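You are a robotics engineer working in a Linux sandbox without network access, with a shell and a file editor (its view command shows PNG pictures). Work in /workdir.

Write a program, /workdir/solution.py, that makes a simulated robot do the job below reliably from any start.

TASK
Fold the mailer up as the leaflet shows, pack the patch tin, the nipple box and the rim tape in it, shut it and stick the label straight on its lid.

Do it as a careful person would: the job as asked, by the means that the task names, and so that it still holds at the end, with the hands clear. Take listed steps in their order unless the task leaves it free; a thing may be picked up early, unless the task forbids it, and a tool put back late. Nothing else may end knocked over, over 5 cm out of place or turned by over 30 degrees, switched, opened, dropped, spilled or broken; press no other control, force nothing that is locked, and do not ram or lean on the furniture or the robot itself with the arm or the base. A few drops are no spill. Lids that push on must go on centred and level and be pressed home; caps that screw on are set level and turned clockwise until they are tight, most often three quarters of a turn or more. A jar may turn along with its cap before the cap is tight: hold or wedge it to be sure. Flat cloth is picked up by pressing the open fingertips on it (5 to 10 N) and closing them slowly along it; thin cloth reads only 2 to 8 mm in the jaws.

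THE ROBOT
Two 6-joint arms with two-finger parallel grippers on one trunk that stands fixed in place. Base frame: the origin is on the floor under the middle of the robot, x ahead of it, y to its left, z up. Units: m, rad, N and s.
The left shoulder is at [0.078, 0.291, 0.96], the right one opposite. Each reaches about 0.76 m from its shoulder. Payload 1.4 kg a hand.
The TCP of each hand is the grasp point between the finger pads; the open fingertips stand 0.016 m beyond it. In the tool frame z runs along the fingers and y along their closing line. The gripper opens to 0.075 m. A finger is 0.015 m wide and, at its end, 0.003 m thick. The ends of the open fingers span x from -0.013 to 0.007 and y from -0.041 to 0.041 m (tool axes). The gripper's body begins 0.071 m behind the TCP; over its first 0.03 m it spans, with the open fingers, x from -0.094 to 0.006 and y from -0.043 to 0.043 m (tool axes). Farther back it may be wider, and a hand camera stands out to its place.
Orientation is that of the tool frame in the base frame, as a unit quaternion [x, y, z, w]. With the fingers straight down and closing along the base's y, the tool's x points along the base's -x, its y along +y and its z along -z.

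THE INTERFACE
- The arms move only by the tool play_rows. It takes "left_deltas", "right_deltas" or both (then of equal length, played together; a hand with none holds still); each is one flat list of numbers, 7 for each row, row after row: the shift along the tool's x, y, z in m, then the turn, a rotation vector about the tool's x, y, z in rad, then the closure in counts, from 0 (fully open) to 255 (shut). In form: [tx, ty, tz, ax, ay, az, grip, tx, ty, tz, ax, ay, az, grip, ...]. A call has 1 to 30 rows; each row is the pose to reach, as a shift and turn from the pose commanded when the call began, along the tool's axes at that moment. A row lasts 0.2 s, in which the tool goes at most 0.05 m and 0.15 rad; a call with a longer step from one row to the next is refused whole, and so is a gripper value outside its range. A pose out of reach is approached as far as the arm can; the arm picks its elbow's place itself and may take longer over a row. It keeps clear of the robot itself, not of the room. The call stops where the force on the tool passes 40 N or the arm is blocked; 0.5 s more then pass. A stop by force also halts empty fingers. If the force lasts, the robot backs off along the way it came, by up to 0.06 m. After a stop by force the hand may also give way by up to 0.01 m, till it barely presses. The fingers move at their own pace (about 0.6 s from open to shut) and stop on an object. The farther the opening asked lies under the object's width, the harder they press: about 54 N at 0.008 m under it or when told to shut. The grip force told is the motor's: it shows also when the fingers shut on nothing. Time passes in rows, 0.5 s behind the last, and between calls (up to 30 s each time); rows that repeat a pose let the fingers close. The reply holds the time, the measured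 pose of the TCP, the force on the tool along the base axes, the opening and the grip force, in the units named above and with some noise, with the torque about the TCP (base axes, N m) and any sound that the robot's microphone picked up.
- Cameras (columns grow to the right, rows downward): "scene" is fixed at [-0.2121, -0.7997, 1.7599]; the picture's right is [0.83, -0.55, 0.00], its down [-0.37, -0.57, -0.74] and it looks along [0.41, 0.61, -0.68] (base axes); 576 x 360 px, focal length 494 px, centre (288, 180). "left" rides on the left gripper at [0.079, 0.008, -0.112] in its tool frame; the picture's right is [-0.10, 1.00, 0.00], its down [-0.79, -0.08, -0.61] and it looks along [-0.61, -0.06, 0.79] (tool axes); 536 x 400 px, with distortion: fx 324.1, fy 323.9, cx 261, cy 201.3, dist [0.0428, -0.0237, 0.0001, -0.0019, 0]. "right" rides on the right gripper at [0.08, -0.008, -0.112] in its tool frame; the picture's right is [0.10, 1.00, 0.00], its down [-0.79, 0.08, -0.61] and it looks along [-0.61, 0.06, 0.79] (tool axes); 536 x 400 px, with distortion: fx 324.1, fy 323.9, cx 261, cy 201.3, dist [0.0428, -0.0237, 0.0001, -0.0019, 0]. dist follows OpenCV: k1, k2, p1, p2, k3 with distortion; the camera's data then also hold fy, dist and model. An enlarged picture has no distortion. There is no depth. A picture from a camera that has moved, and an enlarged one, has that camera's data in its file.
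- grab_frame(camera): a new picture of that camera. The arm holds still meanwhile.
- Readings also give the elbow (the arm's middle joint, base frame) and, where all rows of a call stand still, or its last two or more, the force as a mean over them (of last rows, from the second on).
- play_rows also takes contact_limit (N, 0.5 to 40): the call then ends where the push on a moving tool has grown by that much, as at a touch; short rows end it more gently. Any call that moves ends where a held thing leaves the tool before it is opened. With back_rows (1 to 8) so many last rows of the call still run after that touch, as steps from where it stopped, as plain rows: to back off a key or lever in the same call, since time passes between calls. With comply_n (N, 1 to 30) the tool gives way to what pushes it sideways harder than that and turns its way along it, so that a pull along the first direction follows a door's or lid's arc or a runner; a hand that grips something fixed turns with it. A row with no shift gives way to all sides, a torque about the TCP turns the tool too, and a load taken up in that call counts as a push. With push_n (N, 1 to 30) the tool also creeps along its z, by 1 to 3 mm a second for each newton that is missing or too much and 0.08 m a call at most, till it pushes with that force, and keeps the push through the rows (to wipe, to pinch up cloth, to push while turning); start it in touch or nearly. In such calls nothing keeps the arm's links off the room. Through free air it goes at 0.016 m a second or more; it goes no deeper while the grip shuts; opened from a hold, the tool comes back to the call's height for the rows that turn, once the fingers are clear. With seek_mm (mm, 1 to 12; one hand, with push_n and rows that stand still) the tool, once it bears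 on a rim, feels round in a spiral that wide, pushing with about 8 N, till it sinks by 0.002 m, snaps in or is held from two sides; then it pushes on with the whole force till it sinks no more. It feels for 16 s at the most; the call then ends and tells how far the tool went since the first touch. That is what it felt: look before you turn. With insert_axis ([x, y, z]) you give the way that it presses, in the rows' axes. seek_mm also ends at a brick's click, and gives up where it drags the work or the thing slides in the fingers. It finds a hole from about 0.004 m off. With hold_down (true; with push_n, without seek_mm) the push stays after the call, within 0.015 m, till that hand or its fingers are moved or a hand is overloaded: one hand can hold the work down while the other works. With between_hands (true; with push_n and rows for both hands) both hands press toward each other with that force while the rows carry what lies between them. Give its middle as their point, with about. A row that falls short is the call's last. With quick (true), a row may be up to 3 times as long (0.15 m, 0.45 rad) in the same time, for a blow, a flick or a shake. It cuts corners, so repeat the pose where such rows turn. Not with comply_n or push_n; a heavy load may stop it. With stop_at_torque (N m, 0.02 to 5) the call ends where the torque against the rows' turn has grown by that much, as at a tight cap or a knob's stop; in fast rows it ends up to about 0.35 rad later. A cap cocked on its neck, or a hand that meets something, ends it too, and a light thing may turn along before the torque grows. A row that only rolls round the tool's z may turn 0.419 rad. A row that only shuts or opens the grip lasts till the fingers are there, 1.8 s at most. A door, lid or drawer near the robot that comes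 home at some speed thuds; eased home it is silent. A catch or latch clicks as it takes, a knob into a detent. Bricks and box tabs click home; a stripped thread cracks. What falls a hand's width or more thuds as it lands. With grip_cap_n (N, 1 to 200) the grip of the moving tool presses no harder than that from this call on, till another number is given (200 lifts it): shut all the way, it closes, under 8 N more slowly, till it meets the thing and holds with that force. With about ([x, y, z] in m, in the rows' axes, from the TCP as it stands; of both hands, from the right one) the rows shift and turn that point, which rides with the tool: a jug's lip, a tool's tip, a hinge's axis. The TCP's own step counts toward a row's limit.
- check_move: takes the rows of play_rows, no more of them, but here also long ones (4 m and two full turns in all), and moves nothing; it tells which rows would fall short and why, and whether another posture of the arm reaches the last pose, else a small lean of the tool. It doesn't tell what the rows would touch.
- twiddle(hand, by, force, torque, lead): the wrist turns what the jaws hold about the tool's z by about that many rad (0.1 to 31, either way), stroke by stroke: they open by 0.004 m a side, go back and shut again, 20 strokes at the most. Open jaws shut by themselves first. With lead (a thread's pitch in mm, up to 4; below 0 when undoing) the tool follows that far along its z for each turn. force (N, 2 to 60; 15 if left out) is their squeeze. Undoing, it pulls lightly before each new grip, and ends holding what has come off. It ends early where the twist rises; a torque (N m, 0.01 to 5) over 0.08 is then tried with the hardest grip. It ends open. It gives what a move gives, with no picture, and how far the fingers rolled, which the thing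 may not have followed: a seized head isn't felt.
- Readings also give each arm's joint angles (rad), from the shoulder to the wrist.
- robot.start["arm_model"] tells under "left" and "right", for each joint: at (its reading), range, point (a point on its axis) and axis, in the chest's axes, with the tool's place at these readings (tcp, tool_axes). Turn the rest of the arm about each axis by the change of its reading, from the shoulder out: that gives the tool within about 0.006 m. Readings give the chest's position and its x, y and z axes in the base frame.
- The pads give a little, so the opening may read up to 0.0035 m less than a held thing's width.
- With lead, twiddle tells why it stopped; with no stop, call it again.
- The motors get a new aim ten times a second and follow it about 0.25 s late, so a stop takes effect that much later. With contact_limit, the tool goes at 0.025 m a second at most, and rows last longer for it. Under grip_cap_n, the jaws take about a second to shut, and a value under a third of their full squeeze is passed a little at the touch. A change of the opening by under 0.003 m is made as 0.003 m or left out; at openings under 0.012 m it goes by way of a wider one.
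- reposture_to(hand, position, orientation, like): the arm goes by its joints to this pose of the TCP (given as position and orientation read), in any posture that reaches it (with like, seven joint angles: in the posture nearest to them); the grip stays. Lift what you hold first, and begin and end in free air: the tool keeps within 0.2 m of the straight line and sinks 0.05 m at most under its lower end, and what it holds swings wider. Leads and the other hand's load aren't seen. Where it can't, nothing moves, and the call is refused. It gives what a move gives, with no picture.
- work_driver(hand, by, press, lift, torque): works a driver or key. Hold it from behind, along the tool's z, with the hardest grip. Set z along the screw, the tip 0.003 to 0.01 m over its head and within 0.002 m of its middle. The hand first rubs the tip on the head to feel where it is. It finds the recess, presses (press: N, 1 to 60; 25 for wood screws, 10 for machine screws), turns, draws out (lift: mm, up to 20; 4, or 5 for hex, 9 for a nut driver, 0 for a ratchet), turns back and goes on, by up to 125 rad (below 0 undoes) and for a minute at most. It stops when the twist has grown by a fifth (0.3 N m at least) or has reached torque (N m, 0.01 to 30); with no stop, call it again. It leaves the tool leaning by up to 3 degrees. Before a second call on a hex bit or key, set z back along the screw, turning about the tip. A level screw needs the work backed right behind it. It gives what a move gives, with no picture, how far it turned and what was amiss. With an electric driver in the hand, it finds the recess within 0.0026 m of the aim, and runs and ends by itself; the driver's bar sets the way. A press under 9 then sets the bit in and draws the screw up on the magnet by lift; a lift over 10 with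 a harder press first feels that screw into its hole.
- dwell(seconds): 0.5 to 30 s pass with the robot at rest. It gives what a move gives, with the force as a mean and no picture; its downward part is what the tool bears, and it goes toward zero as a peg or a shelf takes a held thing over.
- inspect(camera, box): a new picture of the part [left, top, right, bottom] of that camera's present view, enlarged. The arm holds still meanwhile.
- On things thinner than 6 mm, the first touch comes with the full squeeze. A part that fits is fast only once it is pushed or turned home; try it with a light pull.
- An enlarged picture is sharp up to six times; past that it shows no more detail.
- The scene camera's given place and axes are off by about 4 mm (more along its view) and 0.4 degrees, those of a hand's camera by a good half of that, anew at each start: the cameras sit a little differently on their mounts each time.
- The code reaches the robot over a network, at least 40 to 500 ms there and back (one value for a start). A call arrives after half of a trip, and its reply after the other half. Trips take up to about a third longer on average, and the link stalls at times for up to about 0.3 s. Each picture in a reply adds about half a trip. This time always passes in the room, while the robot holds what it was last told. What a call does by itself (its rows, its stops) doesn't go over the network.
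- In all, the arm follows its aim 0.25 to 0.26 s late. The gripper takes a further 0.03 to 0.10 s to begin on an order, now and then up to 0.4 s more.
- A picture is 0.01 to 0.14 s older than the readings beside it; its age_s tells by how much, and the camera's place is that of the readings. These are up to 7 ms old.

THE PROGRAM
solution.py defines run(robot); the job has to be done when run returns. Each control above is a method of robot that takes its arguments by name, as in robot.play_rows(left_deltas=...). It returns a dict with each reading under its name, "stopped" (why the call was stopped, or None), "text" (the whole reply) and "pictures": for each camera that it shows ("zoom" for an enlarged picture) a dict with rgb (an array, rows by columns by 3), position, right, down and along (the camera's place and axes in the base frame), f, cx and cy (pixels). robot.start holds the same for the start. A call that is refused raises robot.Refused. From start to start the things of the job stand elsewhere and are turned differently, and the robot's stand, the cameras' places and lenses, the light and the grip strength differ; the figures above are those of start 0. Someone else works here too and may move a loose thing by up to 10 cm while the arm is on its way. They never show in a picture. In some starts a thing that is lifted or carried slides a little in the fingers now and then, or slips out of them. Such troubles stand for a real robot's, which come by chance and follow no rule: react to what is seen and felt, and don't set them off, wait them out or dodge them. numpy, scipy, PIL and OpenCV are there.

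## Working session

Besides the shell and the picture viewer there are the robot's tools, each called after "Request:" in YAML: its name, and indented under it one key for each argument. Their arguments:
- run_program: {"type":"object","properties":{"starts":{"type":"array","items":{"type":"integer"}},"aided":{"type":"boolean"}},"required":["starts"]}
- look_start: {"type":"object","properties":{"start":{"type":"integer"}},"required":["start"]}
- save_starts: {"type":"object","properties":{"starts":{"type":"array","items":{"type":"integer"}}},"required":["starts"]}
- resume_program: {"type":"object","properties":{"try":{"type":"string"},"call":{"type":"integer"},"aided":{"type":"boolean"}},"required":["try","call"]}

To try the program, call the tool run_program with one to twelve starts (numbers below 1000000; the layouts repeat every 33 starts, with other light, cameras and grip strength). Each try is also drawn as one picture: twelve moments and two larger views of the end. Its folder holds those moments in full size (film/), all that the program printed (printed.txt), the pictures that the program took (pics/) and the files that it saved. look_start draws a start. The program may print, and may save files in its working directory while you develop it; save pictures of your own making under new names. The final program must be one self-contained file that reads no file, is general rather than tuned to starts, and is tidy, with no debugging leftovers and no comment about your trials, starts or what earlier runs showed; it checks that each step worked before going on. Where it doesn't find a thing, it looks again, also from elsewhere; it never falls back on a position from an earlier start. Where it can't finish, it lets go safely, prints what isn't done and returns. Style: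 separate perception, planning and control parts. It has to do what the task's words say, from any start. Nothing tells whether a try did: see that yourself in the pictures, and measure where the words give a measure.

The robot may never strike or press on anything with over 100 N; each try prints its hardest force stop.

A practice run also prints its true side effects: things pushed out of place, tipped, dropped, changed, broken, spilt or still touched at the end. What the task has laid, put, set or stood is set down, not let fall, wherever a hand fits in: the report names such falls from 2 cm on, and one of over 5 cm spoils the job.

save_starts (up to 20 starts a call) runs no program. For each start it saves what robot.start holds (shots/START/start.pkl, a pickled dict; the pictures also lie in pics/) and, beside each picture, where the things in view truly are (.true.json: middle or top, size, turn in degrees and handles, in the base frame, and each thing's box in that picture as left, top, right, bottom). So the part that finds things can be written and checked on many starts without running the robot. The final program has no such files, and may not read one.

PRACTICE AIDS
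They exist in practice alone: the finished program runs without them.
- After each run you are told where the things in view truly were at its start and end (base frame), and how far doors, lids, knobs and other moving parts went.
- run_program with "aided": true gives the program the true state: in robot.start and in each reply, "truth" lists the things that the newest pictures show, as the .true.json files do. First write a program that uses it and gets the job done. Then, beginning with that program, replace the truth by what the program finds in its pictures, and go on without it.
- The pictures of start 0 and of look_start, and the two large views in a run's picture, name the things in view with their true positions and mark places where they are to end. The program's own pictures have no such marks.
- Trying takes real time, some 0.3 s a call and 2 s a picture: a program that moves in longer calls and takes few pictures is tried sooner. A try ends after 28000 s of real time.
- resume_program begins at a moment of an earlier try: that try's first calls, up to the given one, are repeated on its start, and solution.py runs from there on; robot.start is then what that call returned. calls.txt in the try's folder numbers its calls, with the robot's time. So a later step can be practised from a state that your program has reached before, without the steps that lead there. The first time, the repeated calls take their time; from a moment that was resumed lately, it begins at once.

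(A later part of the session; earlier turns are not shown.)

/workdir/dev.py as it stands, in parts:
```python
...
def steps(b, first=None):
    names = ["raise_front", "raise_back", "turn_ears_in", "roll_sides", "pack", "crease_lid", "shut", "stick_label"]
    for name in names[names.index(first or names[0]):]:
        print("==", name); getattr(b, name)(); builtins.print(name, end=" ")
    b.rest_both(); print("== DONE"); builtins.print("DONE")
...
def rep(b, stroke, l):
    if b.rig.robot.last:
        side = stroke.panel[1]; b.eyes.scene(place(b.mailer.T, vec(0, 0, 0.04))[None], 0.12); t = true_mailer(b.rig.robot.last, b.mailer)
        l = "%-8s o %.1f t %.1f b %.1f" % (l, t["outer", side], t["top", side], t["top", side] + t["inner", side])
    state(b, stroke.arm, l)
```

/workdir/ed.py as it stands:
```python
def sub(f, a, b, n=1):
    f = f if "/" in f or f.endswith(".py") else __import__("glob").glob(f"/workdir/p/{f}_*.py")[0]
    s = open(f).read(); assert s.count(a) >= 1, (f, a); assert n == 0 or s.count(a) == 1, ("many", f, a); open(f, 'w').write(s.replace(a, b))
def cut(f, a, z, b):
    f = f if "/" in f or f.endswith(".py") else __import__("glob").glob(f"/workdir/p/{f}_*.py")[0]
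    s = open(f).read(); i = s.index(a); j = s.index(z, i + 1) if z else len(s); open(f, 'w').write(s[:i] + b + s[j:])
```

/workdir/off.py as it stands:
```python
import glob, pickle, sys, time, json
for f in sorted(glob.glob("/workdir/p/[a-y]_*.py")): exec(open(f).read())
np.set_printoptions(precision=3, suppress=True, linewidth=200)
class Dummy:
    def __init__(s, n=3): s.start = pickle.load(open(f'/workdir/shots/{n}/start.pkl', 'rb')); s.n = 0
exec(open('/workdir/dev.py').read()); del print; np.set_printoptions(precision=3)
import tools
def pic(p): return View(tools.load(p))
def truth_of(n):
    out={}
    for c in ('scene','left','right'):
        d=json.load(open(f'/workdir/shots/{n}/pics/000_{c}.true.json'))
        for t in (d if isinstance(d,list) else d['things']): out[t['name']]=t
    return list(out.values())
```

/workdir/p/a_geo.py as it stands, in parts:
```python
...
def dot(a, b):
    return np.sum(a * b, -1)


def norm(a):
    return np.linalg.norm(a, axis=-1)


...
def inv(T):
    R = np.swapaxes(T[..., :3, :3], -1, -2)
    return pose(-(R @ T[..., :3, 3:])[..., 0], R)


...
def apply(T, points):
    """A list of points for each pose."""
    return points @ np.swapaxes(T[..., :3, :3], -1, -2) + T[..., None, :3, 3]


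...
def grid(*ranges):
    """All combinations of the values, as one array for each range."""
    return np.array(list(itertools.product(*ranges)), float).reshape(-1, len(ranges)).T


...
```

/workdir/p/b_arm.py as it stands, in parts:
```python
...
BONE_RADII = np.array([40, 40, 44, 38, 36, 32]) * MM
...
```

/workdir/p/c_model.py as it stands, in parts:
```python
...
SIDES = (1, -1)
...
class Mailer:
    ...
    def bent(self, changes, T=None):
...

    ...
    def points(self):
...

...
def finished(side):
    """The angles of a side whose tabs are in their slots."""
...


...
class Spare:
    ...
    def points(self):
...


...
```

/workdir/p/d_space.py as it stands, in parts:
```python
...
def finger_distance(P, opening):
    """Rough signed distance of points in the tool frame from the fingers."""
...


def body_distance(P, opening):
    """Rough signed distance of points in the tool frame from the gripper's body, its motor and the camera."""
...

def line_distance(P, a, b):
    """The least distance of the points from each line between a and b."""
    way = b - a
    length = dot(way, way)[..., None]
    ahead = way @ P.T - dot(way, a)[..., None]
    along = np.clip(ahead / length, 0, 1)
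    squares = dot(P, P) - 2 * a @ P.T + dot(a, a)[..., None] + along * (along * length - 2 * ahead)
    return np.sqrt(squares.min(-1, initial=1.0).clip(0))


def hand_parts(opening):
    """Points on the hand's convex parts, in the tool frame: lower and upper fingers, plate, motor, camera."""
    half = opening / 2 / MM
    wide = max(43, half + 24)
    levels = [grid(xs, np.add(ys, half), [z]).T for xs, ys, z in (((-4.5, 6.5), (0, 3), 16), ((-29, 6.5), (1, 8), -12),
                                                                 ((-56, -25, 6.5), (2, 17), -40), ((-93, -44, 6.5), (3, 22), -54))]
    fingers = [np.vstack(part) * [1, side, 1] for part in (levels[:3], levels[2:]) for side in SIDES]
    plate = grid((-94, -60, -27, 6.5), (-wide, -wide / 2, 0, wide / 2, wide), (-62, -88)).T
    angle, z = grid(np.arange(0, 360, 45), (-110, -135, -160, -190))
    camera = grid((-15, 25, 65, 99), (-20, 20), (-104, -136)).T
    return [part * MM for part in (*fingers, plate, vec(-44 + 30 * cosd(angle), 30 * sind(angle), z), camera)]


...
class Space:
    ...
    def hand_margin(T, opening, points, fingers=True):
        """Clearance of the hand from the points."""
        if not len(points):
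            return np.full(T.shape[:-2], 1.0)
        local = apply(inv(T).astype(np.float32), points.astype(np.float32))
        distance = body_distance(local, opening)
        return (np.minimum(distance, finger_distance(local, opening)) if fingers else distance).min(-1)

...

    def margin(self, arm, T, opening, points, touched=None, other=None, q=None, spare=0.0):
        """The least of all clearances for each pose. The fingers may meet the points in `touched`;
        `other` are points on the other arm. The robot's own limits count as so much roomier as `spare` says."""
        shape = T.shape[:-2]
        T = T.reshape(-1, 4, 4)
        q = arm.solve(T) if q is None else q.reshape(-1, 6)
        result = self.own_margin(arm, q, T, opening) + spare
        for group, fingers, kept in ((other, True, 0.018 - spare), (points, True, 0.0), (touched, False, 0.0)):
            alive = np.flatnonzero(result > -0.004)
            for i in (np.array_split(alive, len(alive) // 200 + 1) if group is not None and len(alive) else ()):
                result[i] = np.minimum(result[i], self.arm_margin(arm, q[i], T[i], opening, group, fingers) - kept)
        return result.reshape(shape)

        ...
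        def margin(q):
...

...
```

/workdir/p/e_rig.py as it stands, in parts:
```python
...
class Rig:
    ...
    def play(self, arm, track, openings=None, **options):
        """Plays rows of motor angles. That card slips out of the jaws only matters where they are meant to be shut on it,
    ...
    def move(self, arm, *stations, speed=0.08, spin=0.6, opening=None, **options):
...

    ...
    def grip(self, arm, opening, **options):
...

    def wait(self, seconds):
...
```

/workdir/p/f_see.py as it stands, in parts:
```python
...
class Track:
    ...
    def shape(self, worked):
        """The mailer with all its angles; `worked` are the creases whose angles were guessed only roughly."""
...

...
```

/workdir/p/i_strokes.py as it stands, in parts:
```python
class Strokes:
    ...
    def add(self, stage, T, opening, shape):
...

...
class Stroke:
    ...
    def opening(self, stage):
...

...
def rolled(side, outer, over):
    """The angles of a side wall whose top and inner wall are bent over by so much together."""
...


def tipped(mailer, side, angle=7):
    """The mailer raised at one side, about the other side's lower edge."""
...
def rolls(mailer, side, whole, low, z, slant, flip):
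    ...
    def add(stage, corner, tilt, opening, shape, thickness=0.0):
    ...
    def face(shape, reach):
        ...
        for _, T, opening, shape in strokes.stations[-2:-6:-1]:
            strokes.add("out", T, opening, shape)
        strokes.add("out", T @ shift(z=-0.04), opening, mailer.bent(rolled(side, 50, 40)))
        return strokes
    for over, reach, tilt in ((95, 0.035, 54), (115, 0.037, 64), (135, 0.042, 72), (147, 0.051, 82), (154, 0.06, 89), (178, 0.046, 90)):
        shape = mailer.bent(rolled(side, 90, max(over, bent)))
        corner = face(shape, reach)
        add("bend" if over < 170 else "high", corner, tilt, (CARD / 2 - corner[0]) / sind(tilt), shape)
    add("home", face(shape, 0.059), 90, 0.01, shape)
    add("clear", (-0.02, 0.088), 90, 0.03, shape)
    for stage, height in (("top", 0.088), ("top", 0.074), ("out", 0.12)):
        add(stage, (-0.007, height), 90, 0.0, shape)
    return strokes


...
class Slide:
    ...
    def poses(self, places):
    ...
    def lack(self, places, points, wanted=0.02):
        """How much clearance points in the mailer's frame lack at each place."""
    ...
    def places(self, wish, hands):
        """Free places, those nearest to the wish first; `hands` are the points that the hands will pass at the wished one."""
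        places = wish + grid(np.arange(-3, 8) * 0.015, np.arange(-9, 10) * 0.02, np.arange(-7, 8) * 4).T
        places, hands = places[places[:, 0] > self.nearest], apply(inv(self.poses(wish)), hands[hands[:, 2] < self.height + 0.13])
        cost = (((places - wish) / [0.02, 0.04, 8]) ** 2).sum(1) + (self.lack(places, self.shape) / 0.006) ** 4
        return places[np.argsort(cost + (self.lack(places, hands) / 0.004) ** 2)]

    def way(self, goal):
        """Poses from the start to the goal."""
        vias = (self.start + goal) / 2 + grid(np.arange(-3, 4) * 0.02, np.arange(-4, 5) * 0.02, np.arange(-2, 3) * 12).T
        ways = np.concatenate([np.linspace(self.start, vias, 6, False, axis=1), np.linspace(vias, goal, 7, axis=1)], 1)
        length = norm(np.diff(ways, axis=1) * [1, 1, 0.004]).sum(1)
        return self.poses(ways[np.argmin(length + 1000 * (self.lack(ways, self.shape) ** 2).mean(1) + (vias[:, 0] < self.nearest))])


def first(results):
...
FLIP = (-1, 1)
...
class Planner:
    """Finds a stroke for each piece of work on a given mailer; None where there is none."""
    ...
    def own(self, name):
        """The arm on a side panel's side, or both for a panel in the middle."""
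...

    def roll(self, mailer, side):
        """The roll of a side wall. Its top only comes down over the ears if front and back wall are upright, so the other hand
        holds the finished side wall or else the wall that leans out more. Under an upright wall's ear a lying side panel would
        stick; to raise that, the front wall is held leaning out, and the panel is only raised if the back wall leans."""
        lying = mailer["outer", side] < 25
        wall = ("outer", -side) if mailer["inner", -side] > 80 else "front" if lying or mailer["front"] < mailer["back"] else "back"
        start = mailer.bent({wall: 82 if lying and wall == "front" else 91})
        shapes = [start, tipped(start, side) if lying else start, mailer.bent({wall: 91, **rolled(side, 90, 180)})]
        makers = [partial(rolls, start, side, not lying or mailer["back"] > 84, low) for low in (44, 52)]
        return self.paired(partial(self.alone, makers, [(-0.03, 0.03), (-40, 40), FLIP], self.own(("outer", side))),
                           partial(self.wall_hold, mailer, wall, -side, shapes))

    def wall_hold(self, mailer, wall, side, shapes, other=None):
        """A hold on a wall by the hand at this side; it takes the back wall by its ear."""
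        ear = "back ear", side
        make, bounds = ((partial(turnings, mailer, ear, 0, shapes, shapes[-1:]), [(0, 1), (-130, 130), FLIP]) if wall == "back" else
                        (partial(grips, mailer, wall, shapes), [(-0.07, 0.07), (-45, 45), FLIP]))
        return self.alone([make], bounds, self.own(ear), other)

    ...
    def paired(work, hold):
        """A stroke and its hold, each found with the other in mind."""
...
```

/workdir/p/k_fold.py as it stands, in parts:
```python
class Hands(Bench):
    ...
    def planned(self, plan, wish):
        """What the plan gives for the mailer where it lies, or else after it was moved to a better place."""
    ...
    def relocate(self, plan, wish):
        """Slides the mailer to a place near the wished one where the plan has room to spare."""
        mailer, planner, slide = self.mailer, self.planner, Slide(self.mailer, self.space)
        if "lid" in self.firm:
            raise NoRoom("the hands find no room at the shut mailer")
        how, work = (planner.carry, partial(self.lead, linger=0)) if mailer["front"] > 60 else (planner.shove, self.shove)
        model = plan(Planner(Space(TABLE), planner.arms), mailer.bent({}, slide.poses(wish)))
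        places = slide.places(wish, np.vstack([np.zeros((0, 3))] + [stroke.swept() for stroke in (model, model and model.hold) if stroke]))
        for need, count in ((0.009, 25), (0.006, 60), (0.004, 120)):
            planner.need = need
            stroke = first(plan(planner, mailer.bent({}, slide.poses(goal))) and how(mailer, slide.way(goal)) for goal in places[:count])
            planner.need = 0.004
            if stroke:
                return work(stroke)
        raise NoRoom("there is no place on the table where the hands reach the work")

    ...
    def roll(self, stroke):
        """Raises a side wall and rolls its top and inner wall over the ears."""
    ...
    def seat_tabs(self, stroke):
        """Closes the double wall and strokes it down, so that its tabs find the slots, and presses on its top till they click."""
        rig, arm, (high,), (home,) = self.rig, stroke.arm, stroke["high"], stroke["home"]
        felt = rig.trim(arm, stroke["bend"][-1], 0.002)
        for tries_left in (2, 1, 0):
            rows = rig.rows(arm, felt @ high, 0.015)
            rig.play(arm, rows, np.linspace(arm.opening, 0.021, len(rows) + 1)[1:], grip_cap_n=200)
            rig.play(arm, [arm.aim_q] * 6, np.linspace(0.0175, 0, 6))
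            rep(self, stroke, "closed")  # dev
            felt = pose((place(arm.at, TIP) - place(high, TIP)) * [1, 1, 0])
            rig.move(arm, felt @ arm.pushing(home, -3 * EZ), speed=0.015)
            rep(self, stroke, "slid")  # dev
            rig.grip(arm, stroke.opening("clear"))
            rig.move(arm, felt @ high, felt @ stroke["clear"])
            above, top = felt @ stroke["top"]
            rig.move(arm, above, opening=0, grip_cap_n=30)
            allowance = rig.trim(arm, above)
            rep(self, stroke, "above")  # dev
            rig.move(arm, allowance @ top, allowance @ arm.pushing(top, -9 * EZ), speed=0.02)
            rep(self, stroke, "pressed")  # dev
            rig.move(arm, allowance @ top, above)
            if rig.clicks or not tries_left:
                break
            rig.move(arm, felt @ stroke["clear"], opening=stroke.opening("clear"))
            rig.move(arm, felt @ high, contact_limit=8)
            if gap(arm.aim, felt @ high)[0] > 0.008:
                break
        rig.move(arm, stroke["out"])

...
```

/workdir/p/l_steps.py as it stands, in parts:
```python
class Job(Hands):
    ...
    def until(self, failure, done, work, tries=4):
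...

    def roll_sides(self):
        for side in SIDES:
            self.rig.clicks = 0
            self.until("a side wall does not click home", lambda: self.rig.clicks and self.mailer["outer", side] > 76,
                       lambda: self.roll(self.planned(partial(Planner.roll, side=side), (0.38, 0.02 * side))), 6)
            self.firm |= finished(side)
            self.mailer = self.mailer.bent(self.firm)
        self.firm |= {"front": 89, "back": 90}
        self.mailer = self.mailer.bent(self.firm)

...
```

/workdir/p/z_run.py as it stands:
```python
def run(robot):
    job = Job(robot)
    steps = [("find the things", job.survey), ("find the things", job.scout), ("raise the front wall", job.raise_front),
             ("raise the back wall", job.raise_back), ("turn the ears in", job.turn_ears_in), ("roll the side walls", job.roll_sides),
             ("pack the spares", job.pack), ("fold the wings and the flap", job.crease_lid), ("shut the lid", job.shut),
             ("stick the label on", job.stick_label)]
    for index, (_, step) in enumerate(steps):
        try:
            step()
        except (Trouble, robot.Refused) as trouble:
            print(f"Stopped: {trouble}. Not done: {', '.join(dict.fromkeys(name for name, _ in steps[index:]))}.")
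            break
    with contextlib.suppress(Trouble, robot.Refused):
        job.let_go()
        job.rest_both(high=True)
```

```bash
cd /workdir && cat > /tmp/e1.py <<'EOF'
from ed import *
sub('k', '''            rig.play(arm, [arm.aim_q] * 6, np.linspace(0.0175, 0, 6))
''', '''            rig.play(arm, [arm.aim_q] * 6, np.linspace(0.0175, 0.001, 6))
''')
sub('k', '''            rig.grip(arm, stroke.opening("clear"))
            rig.move(arm, felt @ high, felt @ stroke["clear"])
''', '''            for opening in (0.0042, 0.0074, 0.0106, stroke.opening("clear")):
                rig.play(arm, [arm.aim_q] * 3, opening)
                rep(self, stroke, "eased")  # dev
            rig.move(arm, felt @ high, felt @ stroke["clear"])
''')
sub('i', 'add("home", face(shape, 0.059)', 'add("home", face(shape, 0.056)')
cut('i', '    def roll(self, mailer, side):', '    def wall_hold(', '''    def side_stroke(self, mailer, side, whole, wall, shapes):
        makers = [partial(rolls, shapes[0], side, whole, low) for low in (44, 52)]
        return self.paired(partial(self.alone, makers, [(-0.03, 0.03), (-40, 40), FLIP], self.own(("outer", side))),
                           partial(self.wall_hold, mailer, wall, -side, shapes))

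    def side_lift(self, mailer, side):
        """Under an upright wall's ear a lying side panel would stick, so the other hand holds the front wall leaning out."""
        start = mailer.bent({"front": 82})
        return self.side_stroke(mailer, side, False, "front", [start, tipped(start, side), mailer.bent({"front": 91, **rolled(side, 90, 76)})])

    def side_roll(self, mailer, side):
        """A side wall's top only comes down over the ears if front and back wall are upright, so the other hand
        holds the finished side wall or else the wall that leans out more."""
        wall = ("outer", -side) if mailer["inner", -side] > 80 else "front" if mailer["front"] < mailer["back"] else "back"
        start = mailer.bent({wall: 91})
        return self.side_stroke(mailer, side, True, wall, [start, start, start.bent(rolled(side, 90, 180))])

''')
cut('l', '    def roll_sides(self):', '            self.firm |= finished(side)', '''    def fold_side(self, side):
        plan = Planner.side_lift if self.mailer["outer", side] < 25 else Planner.side_roll
        self.roll(self.planned(partial(plan, side=side), (0.38, 0.02 * side)))

    def raise_sides(self):
        for side in SIDES:
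            self.until("a side wall does not come up", lambda: self.mailer["outer", side] > 25, partial(self.fold_side, side))

    def roll_sides(self):
        for side in SIDES:
            self.rig.clicks = 0
            self.until("a side wall does not click home", lambda: self.rig.clicks and self.mailer["outer", side] > 76,
                       partial(self.fold_side, side), 6)
''')
sub('z', '("roll the side walls", job.roll_sides),\n             ("pack', '("raise the side walls", job.raise_sides),\n             ("roll the side walls", job.roll_sides), ("pack')
sub('dev.py', '"turn_ears_in", "roll_sides"', '"turn_ears_in", "raise_sides", "roll_sides"')
cut('d', 'def line_distance(', 'def hand_parts', '''def nearby(P, corners, margin):
    """Those of the points that lie within a margin of the box round the corners."""
    corners = corners.reshape(-1, 3)
    return P[((P > corners.min(0) - margin) & (P < corners.max(0) + margin)).all(1)]


def line_distance(P, a, b, most=0.09):
    """The least distance of the points from each line between a and b, up to the most that matters."""
    P, a, way = (part.astype(np.float32) for part in (nearby(P, np.array([a, b]), most), a, b - a))
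    length = dot(way, way)[..., None]
    ahead = way @ P.T - dot(way, a)[..., None]
    along = np.clip(ahead / length, 0, 1)
    squares = dot(P, P) - 2 * a @ P.T + dot(a, a)[..., None] + along * (along * length - 2 * ahead)
    return np.sqrt(squares.min(-1, initial=most ** 2).clip(0))


''')
cut('d', '''        if not len(points):
            return np.full(T.shape[:-2], 1.0)''', '    def margin(', '''        local = apply(inv(T).astype(np.float32), nearby(points, apply(T, np.vstack(hand_parts(opening))), 0.045).astype(np.float32))
        distance = body_distance(local, opening)
        return (np.minimum(distance, finger_distance(local, opening)) if fingers else distance).min(-1, initial=0.045)

    def arm_margin(self, arm, q, T, opening, points, fingers=True):
        """Clearance of the hand and the arm from the points."""
        starts, ends = np.moveaxis(arm.linkage.bones(q), -2, 1)
        bones = [line_distance(points, a, b) - radius for a, b, radius in zip(starts, ends, BONE_RADII)]
        return np.minimum.reduce([self.hand_margin(T, opening, points, fingers), *bones])

''')
sub('d', 'def hand_parts(opening):', '@lru_cache(64)\ndef hand_parts(opening):')
EOF
PYTHONPATH=/workdir python3 /tmp/e1.py; sed -n 1,171p p/a_geo.py
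```

```text
"""Folds a mailer, packs three spares in it, shuts it and labels it.

Parts: geometry, models (arm, mailer, free space), control, perception, planning, and the job itself.
Lengths are in metres; fold angles are in degrees, all other angles in radians.
"""
import contextlib
import copy
import itertools
import re
from functools import partial

import cv2
import numpy as np
from scipy.spatial import cKDTree
from scipy.spatial.transform import Rotation

MM = 0.001
EX, EY, EZ = np.eye(3)


class Trouble(Exception):
    """A step did not work out."""


class NoRoom(Trouble):
    """The hands cannot get at the work."""


# ---------------------------------------------------------------- geometry (all of it takes arrays of things)

def vec(*parts):
    return np.stack(np.broadcast_arrays(*parts), -1).astype(float)


def dot(a, b):
    return np.sum(a * b, -1)


def norm(a):
    return np.linalg.norm(a, axis=-1)


def unit(a):
    return np.asarray(a, float) / (norm(a)[..., None] + 1e-12)


def sind(degrees):
    return np.sin(np.radians(degrees))


def cosd(degrees):
    return np.cos(np.radians(degrees))


def rot(turn):
    turn = np.asarray(turn, float)
    return Rotation.from_rotvec(turn.reshape(-1, 3)).as_matrix().reshape(turn.shape[:-1] + (3, 3))


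def rotvec(R):
    return Rotation.from_matrix(R.reshape(-1, 3, 3)).as_rotvec().reshape(R.shape[:-2] + (3,))


def pose(position=(0, 0, 0), R=np.eye(3)):
    position = np.asarray(position, float)
    T = np.zeros(np.broadcast_shapes(position.shape[:-1], R.shape[:-2]) + (4, 4))
    T[..., :3, :3], T[..., :3, 3], T[..., 3, 3] = R, position, 1
    return T


def shift(x=0.0, y=0.0, z=0.0):
    return pose(vec(x, y, z))


def turn(axis, degrees):
    return pose(R=rot(np.radians(degrees)[..., None] * axis))


def inv(T):
    R = np.swapaxes(T[..., :3, :3], -1, -2)
    return pose(-(R @ T[..., :3, 3:])[..., 0], R)


def place(T, point):
    """One point for each pose."""
    return (T[..., :3, :3] @ np.asarray(point, float)[..., None])[..., 0] + T[..., :3, 3]


def apply(T, points):
    """A list of points for each pose."""
    return points @ np.swapaxes(T[..., :3, :3], -1, -2) + T[..., None, :3, 3]


def twist(x):
    return pose(x[..., :3], rot(x[..., 3:]))


def untwist(T):
    return np.concatenate([T[..., :3, 3], rotvec(T[..., :3, :3])], -1)


def axes(z, toward):
    """The orientation with this z whose x leans toward the given direction."""
    z = unit(z)
    x = unit(toward - z * dot(np.asarray(toward, float), z)[..., None])
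    z = np.broadcast_to(z, x.shape)
    return np.stack([x, np.cross(z, x), z], -1)


def heading(T):
    return np.degrees(np.arctan2(T[..., 1, 0], T[..., 0, 0]))


def wrap(degrees, period=360):
    return (degrees + period / 2) % period - period / 2


def gap(A, B):
    """Distance and angle between poses."""
    x = untwist(inv(A) @ B)
    return norm(x[..., :3]), norm(x[..., 3:])


def blend(A, B, share):
    return A @ twist(np.asarray(share, float)[..., None] * untwist(inv(A) @ B))


def grid(*ranges):
    """All combinations of the values, as one array for each range."""
    return np.array(list(itertools.product(*ranges)), float).reshape(-1, len(ranges)).T


def rim_points(polygon, step):
    """Points along a closed polygon's sides, and each side's direction."""
    points, ways = [], []
    for a, b in zip(polygon, np.roll(polygon, -1, 0)):
        count = max(1, round(norm(b - a) / step))
        points += [a + (b - a) * (i + 0.5) / count for i in range(count)]
        ways += [unit(b - a)] * count
    return np.array(points), np.array(ways)


def inside(polygon, points):
    """Which of the plane points lie within the polygon."""
    result = np.zeros(points.shape[:-1], bool)
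    x, y = points[..., 0], points[..., 1]
    for (ax, ay), (bx, by) in zip(polygon, np.roll(polygon, -1, 0)):
        if ay != by:
            result ^= ((ay > y) != (by > y)) & (x < ax + (y - ay) * (bx - ax) / (by - ay))
    return result


def block_points(T, size, step=0.015):
    """Points on the top and sides of a block that stands on the origin of T."""
    points = grid(*[np.linspace(-s / 2, s / 2, max(2, round(s / step) + 1)) for s in size]).T
    outer = (np.abs(points[:, :2]) > np.array(size[:2]) / 2 - 1e-6).any(1) | (points[:, 2] > size[2] / 2 - 1e-6)
    return apply(T, points[outer] + [0, 0, size[2] / 2])


def settle(misses, x, soft, rounds=3):
    """Least squares that heeds misses beyond `soft` less and less; gives the solution and its misses."""
    for _ in range(rounds):
        miss = misses(x)
        J, step = np.stack([(misses(x + 1e-6 * e) - miss) / 1e-6 for e in np.eye(len(x))], 1), 0 * x
        weight = np.ones(len(miss))
        for _ in range(15):
            step = -np.linalg.solve((J.T * weight) @ J, J.T @ (weight * miss))
            weight = 1 / (1 + ((miss + J @ step) / soft) ** 2)
        x = x + step
    return x, misses(x)
```

```bash
cd /workdir && export OMP_NUM_THREADS=1 OPENBLAS_NUM_THREADS=1 && cat > /tmp/e1.py <<'EOF'
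from ed import *
sub('a', 'import partial', 'import lru_cache, partial')
cut('i', '''        """Free places, those nearest''', '    def way(self, goal)', '''        """Free places that differ well, the nearest to the wish first; `hands` are the points that the hands pass at the wished one."""
        places = wish + grid(np.arange(-3, 8) * 0.015, np.arange(-10, 11) * 0.02, np.arange(-7, 8) * 4).T
        places, hands = places[places[:, 0] > self.nearest], apply(inv(self.poses(wish)), hands[hands[:, 2] < self.height + 0.13])
        cost = (((places - wish) / [0.02, 0.04, 8]) ** 2).sum(1) + (self.lack(places, self.shape) / 0.006) ** 4
        places, chosen = places[np.argsort(cost + (self.lack(places, hands) / 0.004) ** 2)], []
        while len(places) and len(chosen) < 40:
            chosen.append(places[0])
            places = places[norm((places - places[0]) / [0.018, 0.035, 7]) > 1 + len(chosen) / 40]
        return chosen

''')
sub('k', '''((0.009, 25), (0.006, 60), (0.004, 120)):
            planner.need = need
            stroke = first(plan(planner, mailer.bent({}, slide.poses(goal))) and how(mailer, slide.way(goal)) for goal in places[:count])
            planner.need = 0.004
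            if stroke:
                return work(stroke)
''', '''((0.009, 8), (0.006, 20), (0.004, 40)):
            for goal in places[:count]:
                planner.need = need
                stroke = plan(planner, mailer.bent({}, slide.poses(goal))) and how(mailer, slide.way(goal))
                planner.need = 0.004
                if stroke:
                    return work(stroke)
                self.rig.wait(0.5)
''')
EOF
PYTHONPATH=/workdir python3 /tmp/e1.py; cat t_a.py | head -20; sed -n '/^class Spare/,/^LABEL/p' p/c_model.py
```

```text
exec(open('/workdir/off.py').read())
def parts(b, arm, q, op):
    T = arm.true(q); local = np.vstack(hand_parts(op)); hand = apply(T, local)
    starts, ends = arm.linkage.bones(q)
    joints, shoulder, upper = ends[2:], starts[:1], ends[:1] - starts[:1]
    along = (dot(hand - shoulder, upper) / dot(upper, upper)).clip(-0.2, 1)
    d = stand_distance(hand); k = d.argmin()
    return "stand %.0f at %s local %s upper %.0f joints %s q %s" % (d.min() * 1e3, (hand[k]*1e3).round(), (local[k]*1e3).round(), (norm(hand - shoulder - along[..., None] * upper) - 0.056).min() * 1e3, ((stand_distance(joints) - BONE_RADII[2:]) * 1e3).round(), q.round(2))
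for path, plan in (("072_start6/s03", Planner.front_sweep),):
    b = restore(Dummy(), path + ".pkl"); b.planner = Planner(b.space, b.rig.arms)
    s = plan(b.planner, b.mailer); print(path, desc(s), desc(s.hold))
    for st in (s, s.hold):
        print(" ", st.arm.side, parts(b, st.arm, st.arm.solve(st.poses[0]), 0))
        other = b.others(st.arm)
        legs = b.space.route(st.arm, st.arm.solve(st.poses[0]), 0.075, b.obstacles(), other)
        Q = np.vstack([st.arm.aim_q] + [np.array(l) for l in legs]); Q = np.vstack([np.linspace(a, c, 12) for a, c in zip(Q, Q[1:])])
        m = b.space.own_margin(st.arm, Q, st.arm.true(Q), 0.075); k = m.argmin(); print("   route min %.0f" % (m[k] * 1e3), parts(b, st.arm, Q[k], 0.075))
        d = [stand_distance(apply(st.arm.true(q), np.vstack(hand_parts(0.075)))).min() for q in Q]; k = np.argmin(d); print("   stand min", parts(b, st.arm, Q[k], 0.075))
arm = s.arm
for stage, T in list(zip(s.stages, s.poses))[:4]:
class Spare:
    """A thing to pack. Its frame T stands under its middle, with x along its length.
    Its slot is a place in the mailer, where the jaws hold it along the mailer's x, turned by `spin` from its own x."""

    def __init__(self, name, size, slot, spin, nudge=0):
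        self.name, self.size, self.slot, self.spin, self.nudge = name, np.array(size) * MM, shift(*np.array(slot) * MM, CARD / 2), spin, nudge * MM
        self.round = size[0] == size[1]
        angle = np.arange(0, 360, 15)
        self.outline = (vec(cosd(angle), sind(angle)) if self.round else np.array([(1, 1), (-1, 1), (-1, -1), (1, -1)])) * self.size[:2] / 2
        self.T = None

    @property
    def top(self):
        return self.T @ shift(z=self.size[2])

    def lies(self, top):
        self.T = top @ shift(z=-self.size[2])

    def points(self):
        rim = rim_points(self.outline, 0.008)[0]
        return apply(self.T, np.vstack([vec(*(share * rim).T, z) for share, z in ((1, 0.004), (1, self.size[2]), (0.5, self.size[2]))]))


def spares():
    things = [Spare("rim tape", (52, 52, 16), (27, 26), 0, -5), Spare("nipple box", (58, 40, 17), (24, -23), 0, -5),
              Spare("patch tin", (70, 42, 16), (-41, 4), 90)]
    return {spare.name: spare for spare in things}


def tray_points(row):
    """Points on the rim of the tray, from where the spares lie on it."""
    along = np.linalg.svd(row - row.mean(0))[2][0]
    return apply(pose(row.mean(0), axes(EZ, along)), vec(*rim_points(SQUARE * (0.24, 0.12), 0.01)[0].T, 0.008))


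# ---------------------------------------------------------------- model of the label and its feeder
# The label's frame: x to its right, y to the top of its text, z out of its face. It bends between thirds of its sides.

LABEL = np.array([100, 92]) * MM
```

```bash
cd /workdir && ls && wc -l p/*.py && cat b.sh && ls x runs | tail -80
```

```text
__pycache__
an1.py
an2.py
an3.py
an4.py
an5.py
an6.py
b.sh
calall.pkl
cl.sh
dev.py
ed.py
geo.py
hs.py
lg.sh
off.py
outl.py
p
pics
recal.py
rect.py
rl.sh
runs
shots
solution.py
src
start0
sv.py
t1.py
t_a.py
t_b.py
t_body.py
t_body2.py
t_c.py
t_d.py
t_e.py
t_f.py
t_find.py
t_g.py
t_h.py
t_i.py
t_j.py
t_k.py
t_l.py
t_look.py
t_m.py
t_meet.py
t_meet2.py
t_n.py
t_o.py
t_p.py
t_q.py
t_r.py
t_s.py
tools.py
top.py
truth.py
v
x
   171 p/a_geo.py
   153 p/b_arm.py
   186 p/c_model.py
   167 p/d_space.py
   125 p/e_rig.py
   344 p/f_see.py
    86 p/f_things.py
    49 p/g_eyes.py
    78 p/h_plan.py
   624 p/i_strokes.py
   193 p/j_job.py
   349 p/k_fold.py
   135 p/l_steps.py
    17 p/z_run.py
  2677 total
#!/bin/bash
cd /workdir; cat p/[a-y]_*.py dev.py "$@" > solution.py; python3 -m py_compile solution.py
079_start4
079_start6
080_start4
081_start4
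082_start6
083_start6
084_start6
085_start4
086_start4
087_start4
088_start4
089_start1
089_start11
089_start12
089_start13
089_start14
089_start2
089_start3
089_start5
089_start6
089_start7
089_start8
089_start9
090_start2
091_start2
092_start8
093_start12
093_start13
093_start15
093_start16
093_start17
093_start18
093_start19
093_start2
093_start20
093_start22
093_start5
093_start9

x:
body.py
cal.py
f0.py
f1.py
f2.py
f3.py
f4.py
f5.py
g1.py
g2.py
g3.py
h1.py
h2.py
h3.py
h4.py
h5.py
h6.py
k1.py
k2.py
k3.py
lab.py
lsh.py
m1.py
m10.py
m2.py
m3.py
m4.py
m5.py
m6.py
m7.py
m8.py
m9.py
p1.py
r1.py
r2.py
r3.py
rp.py
s1.py
s2.py
s3.py
```

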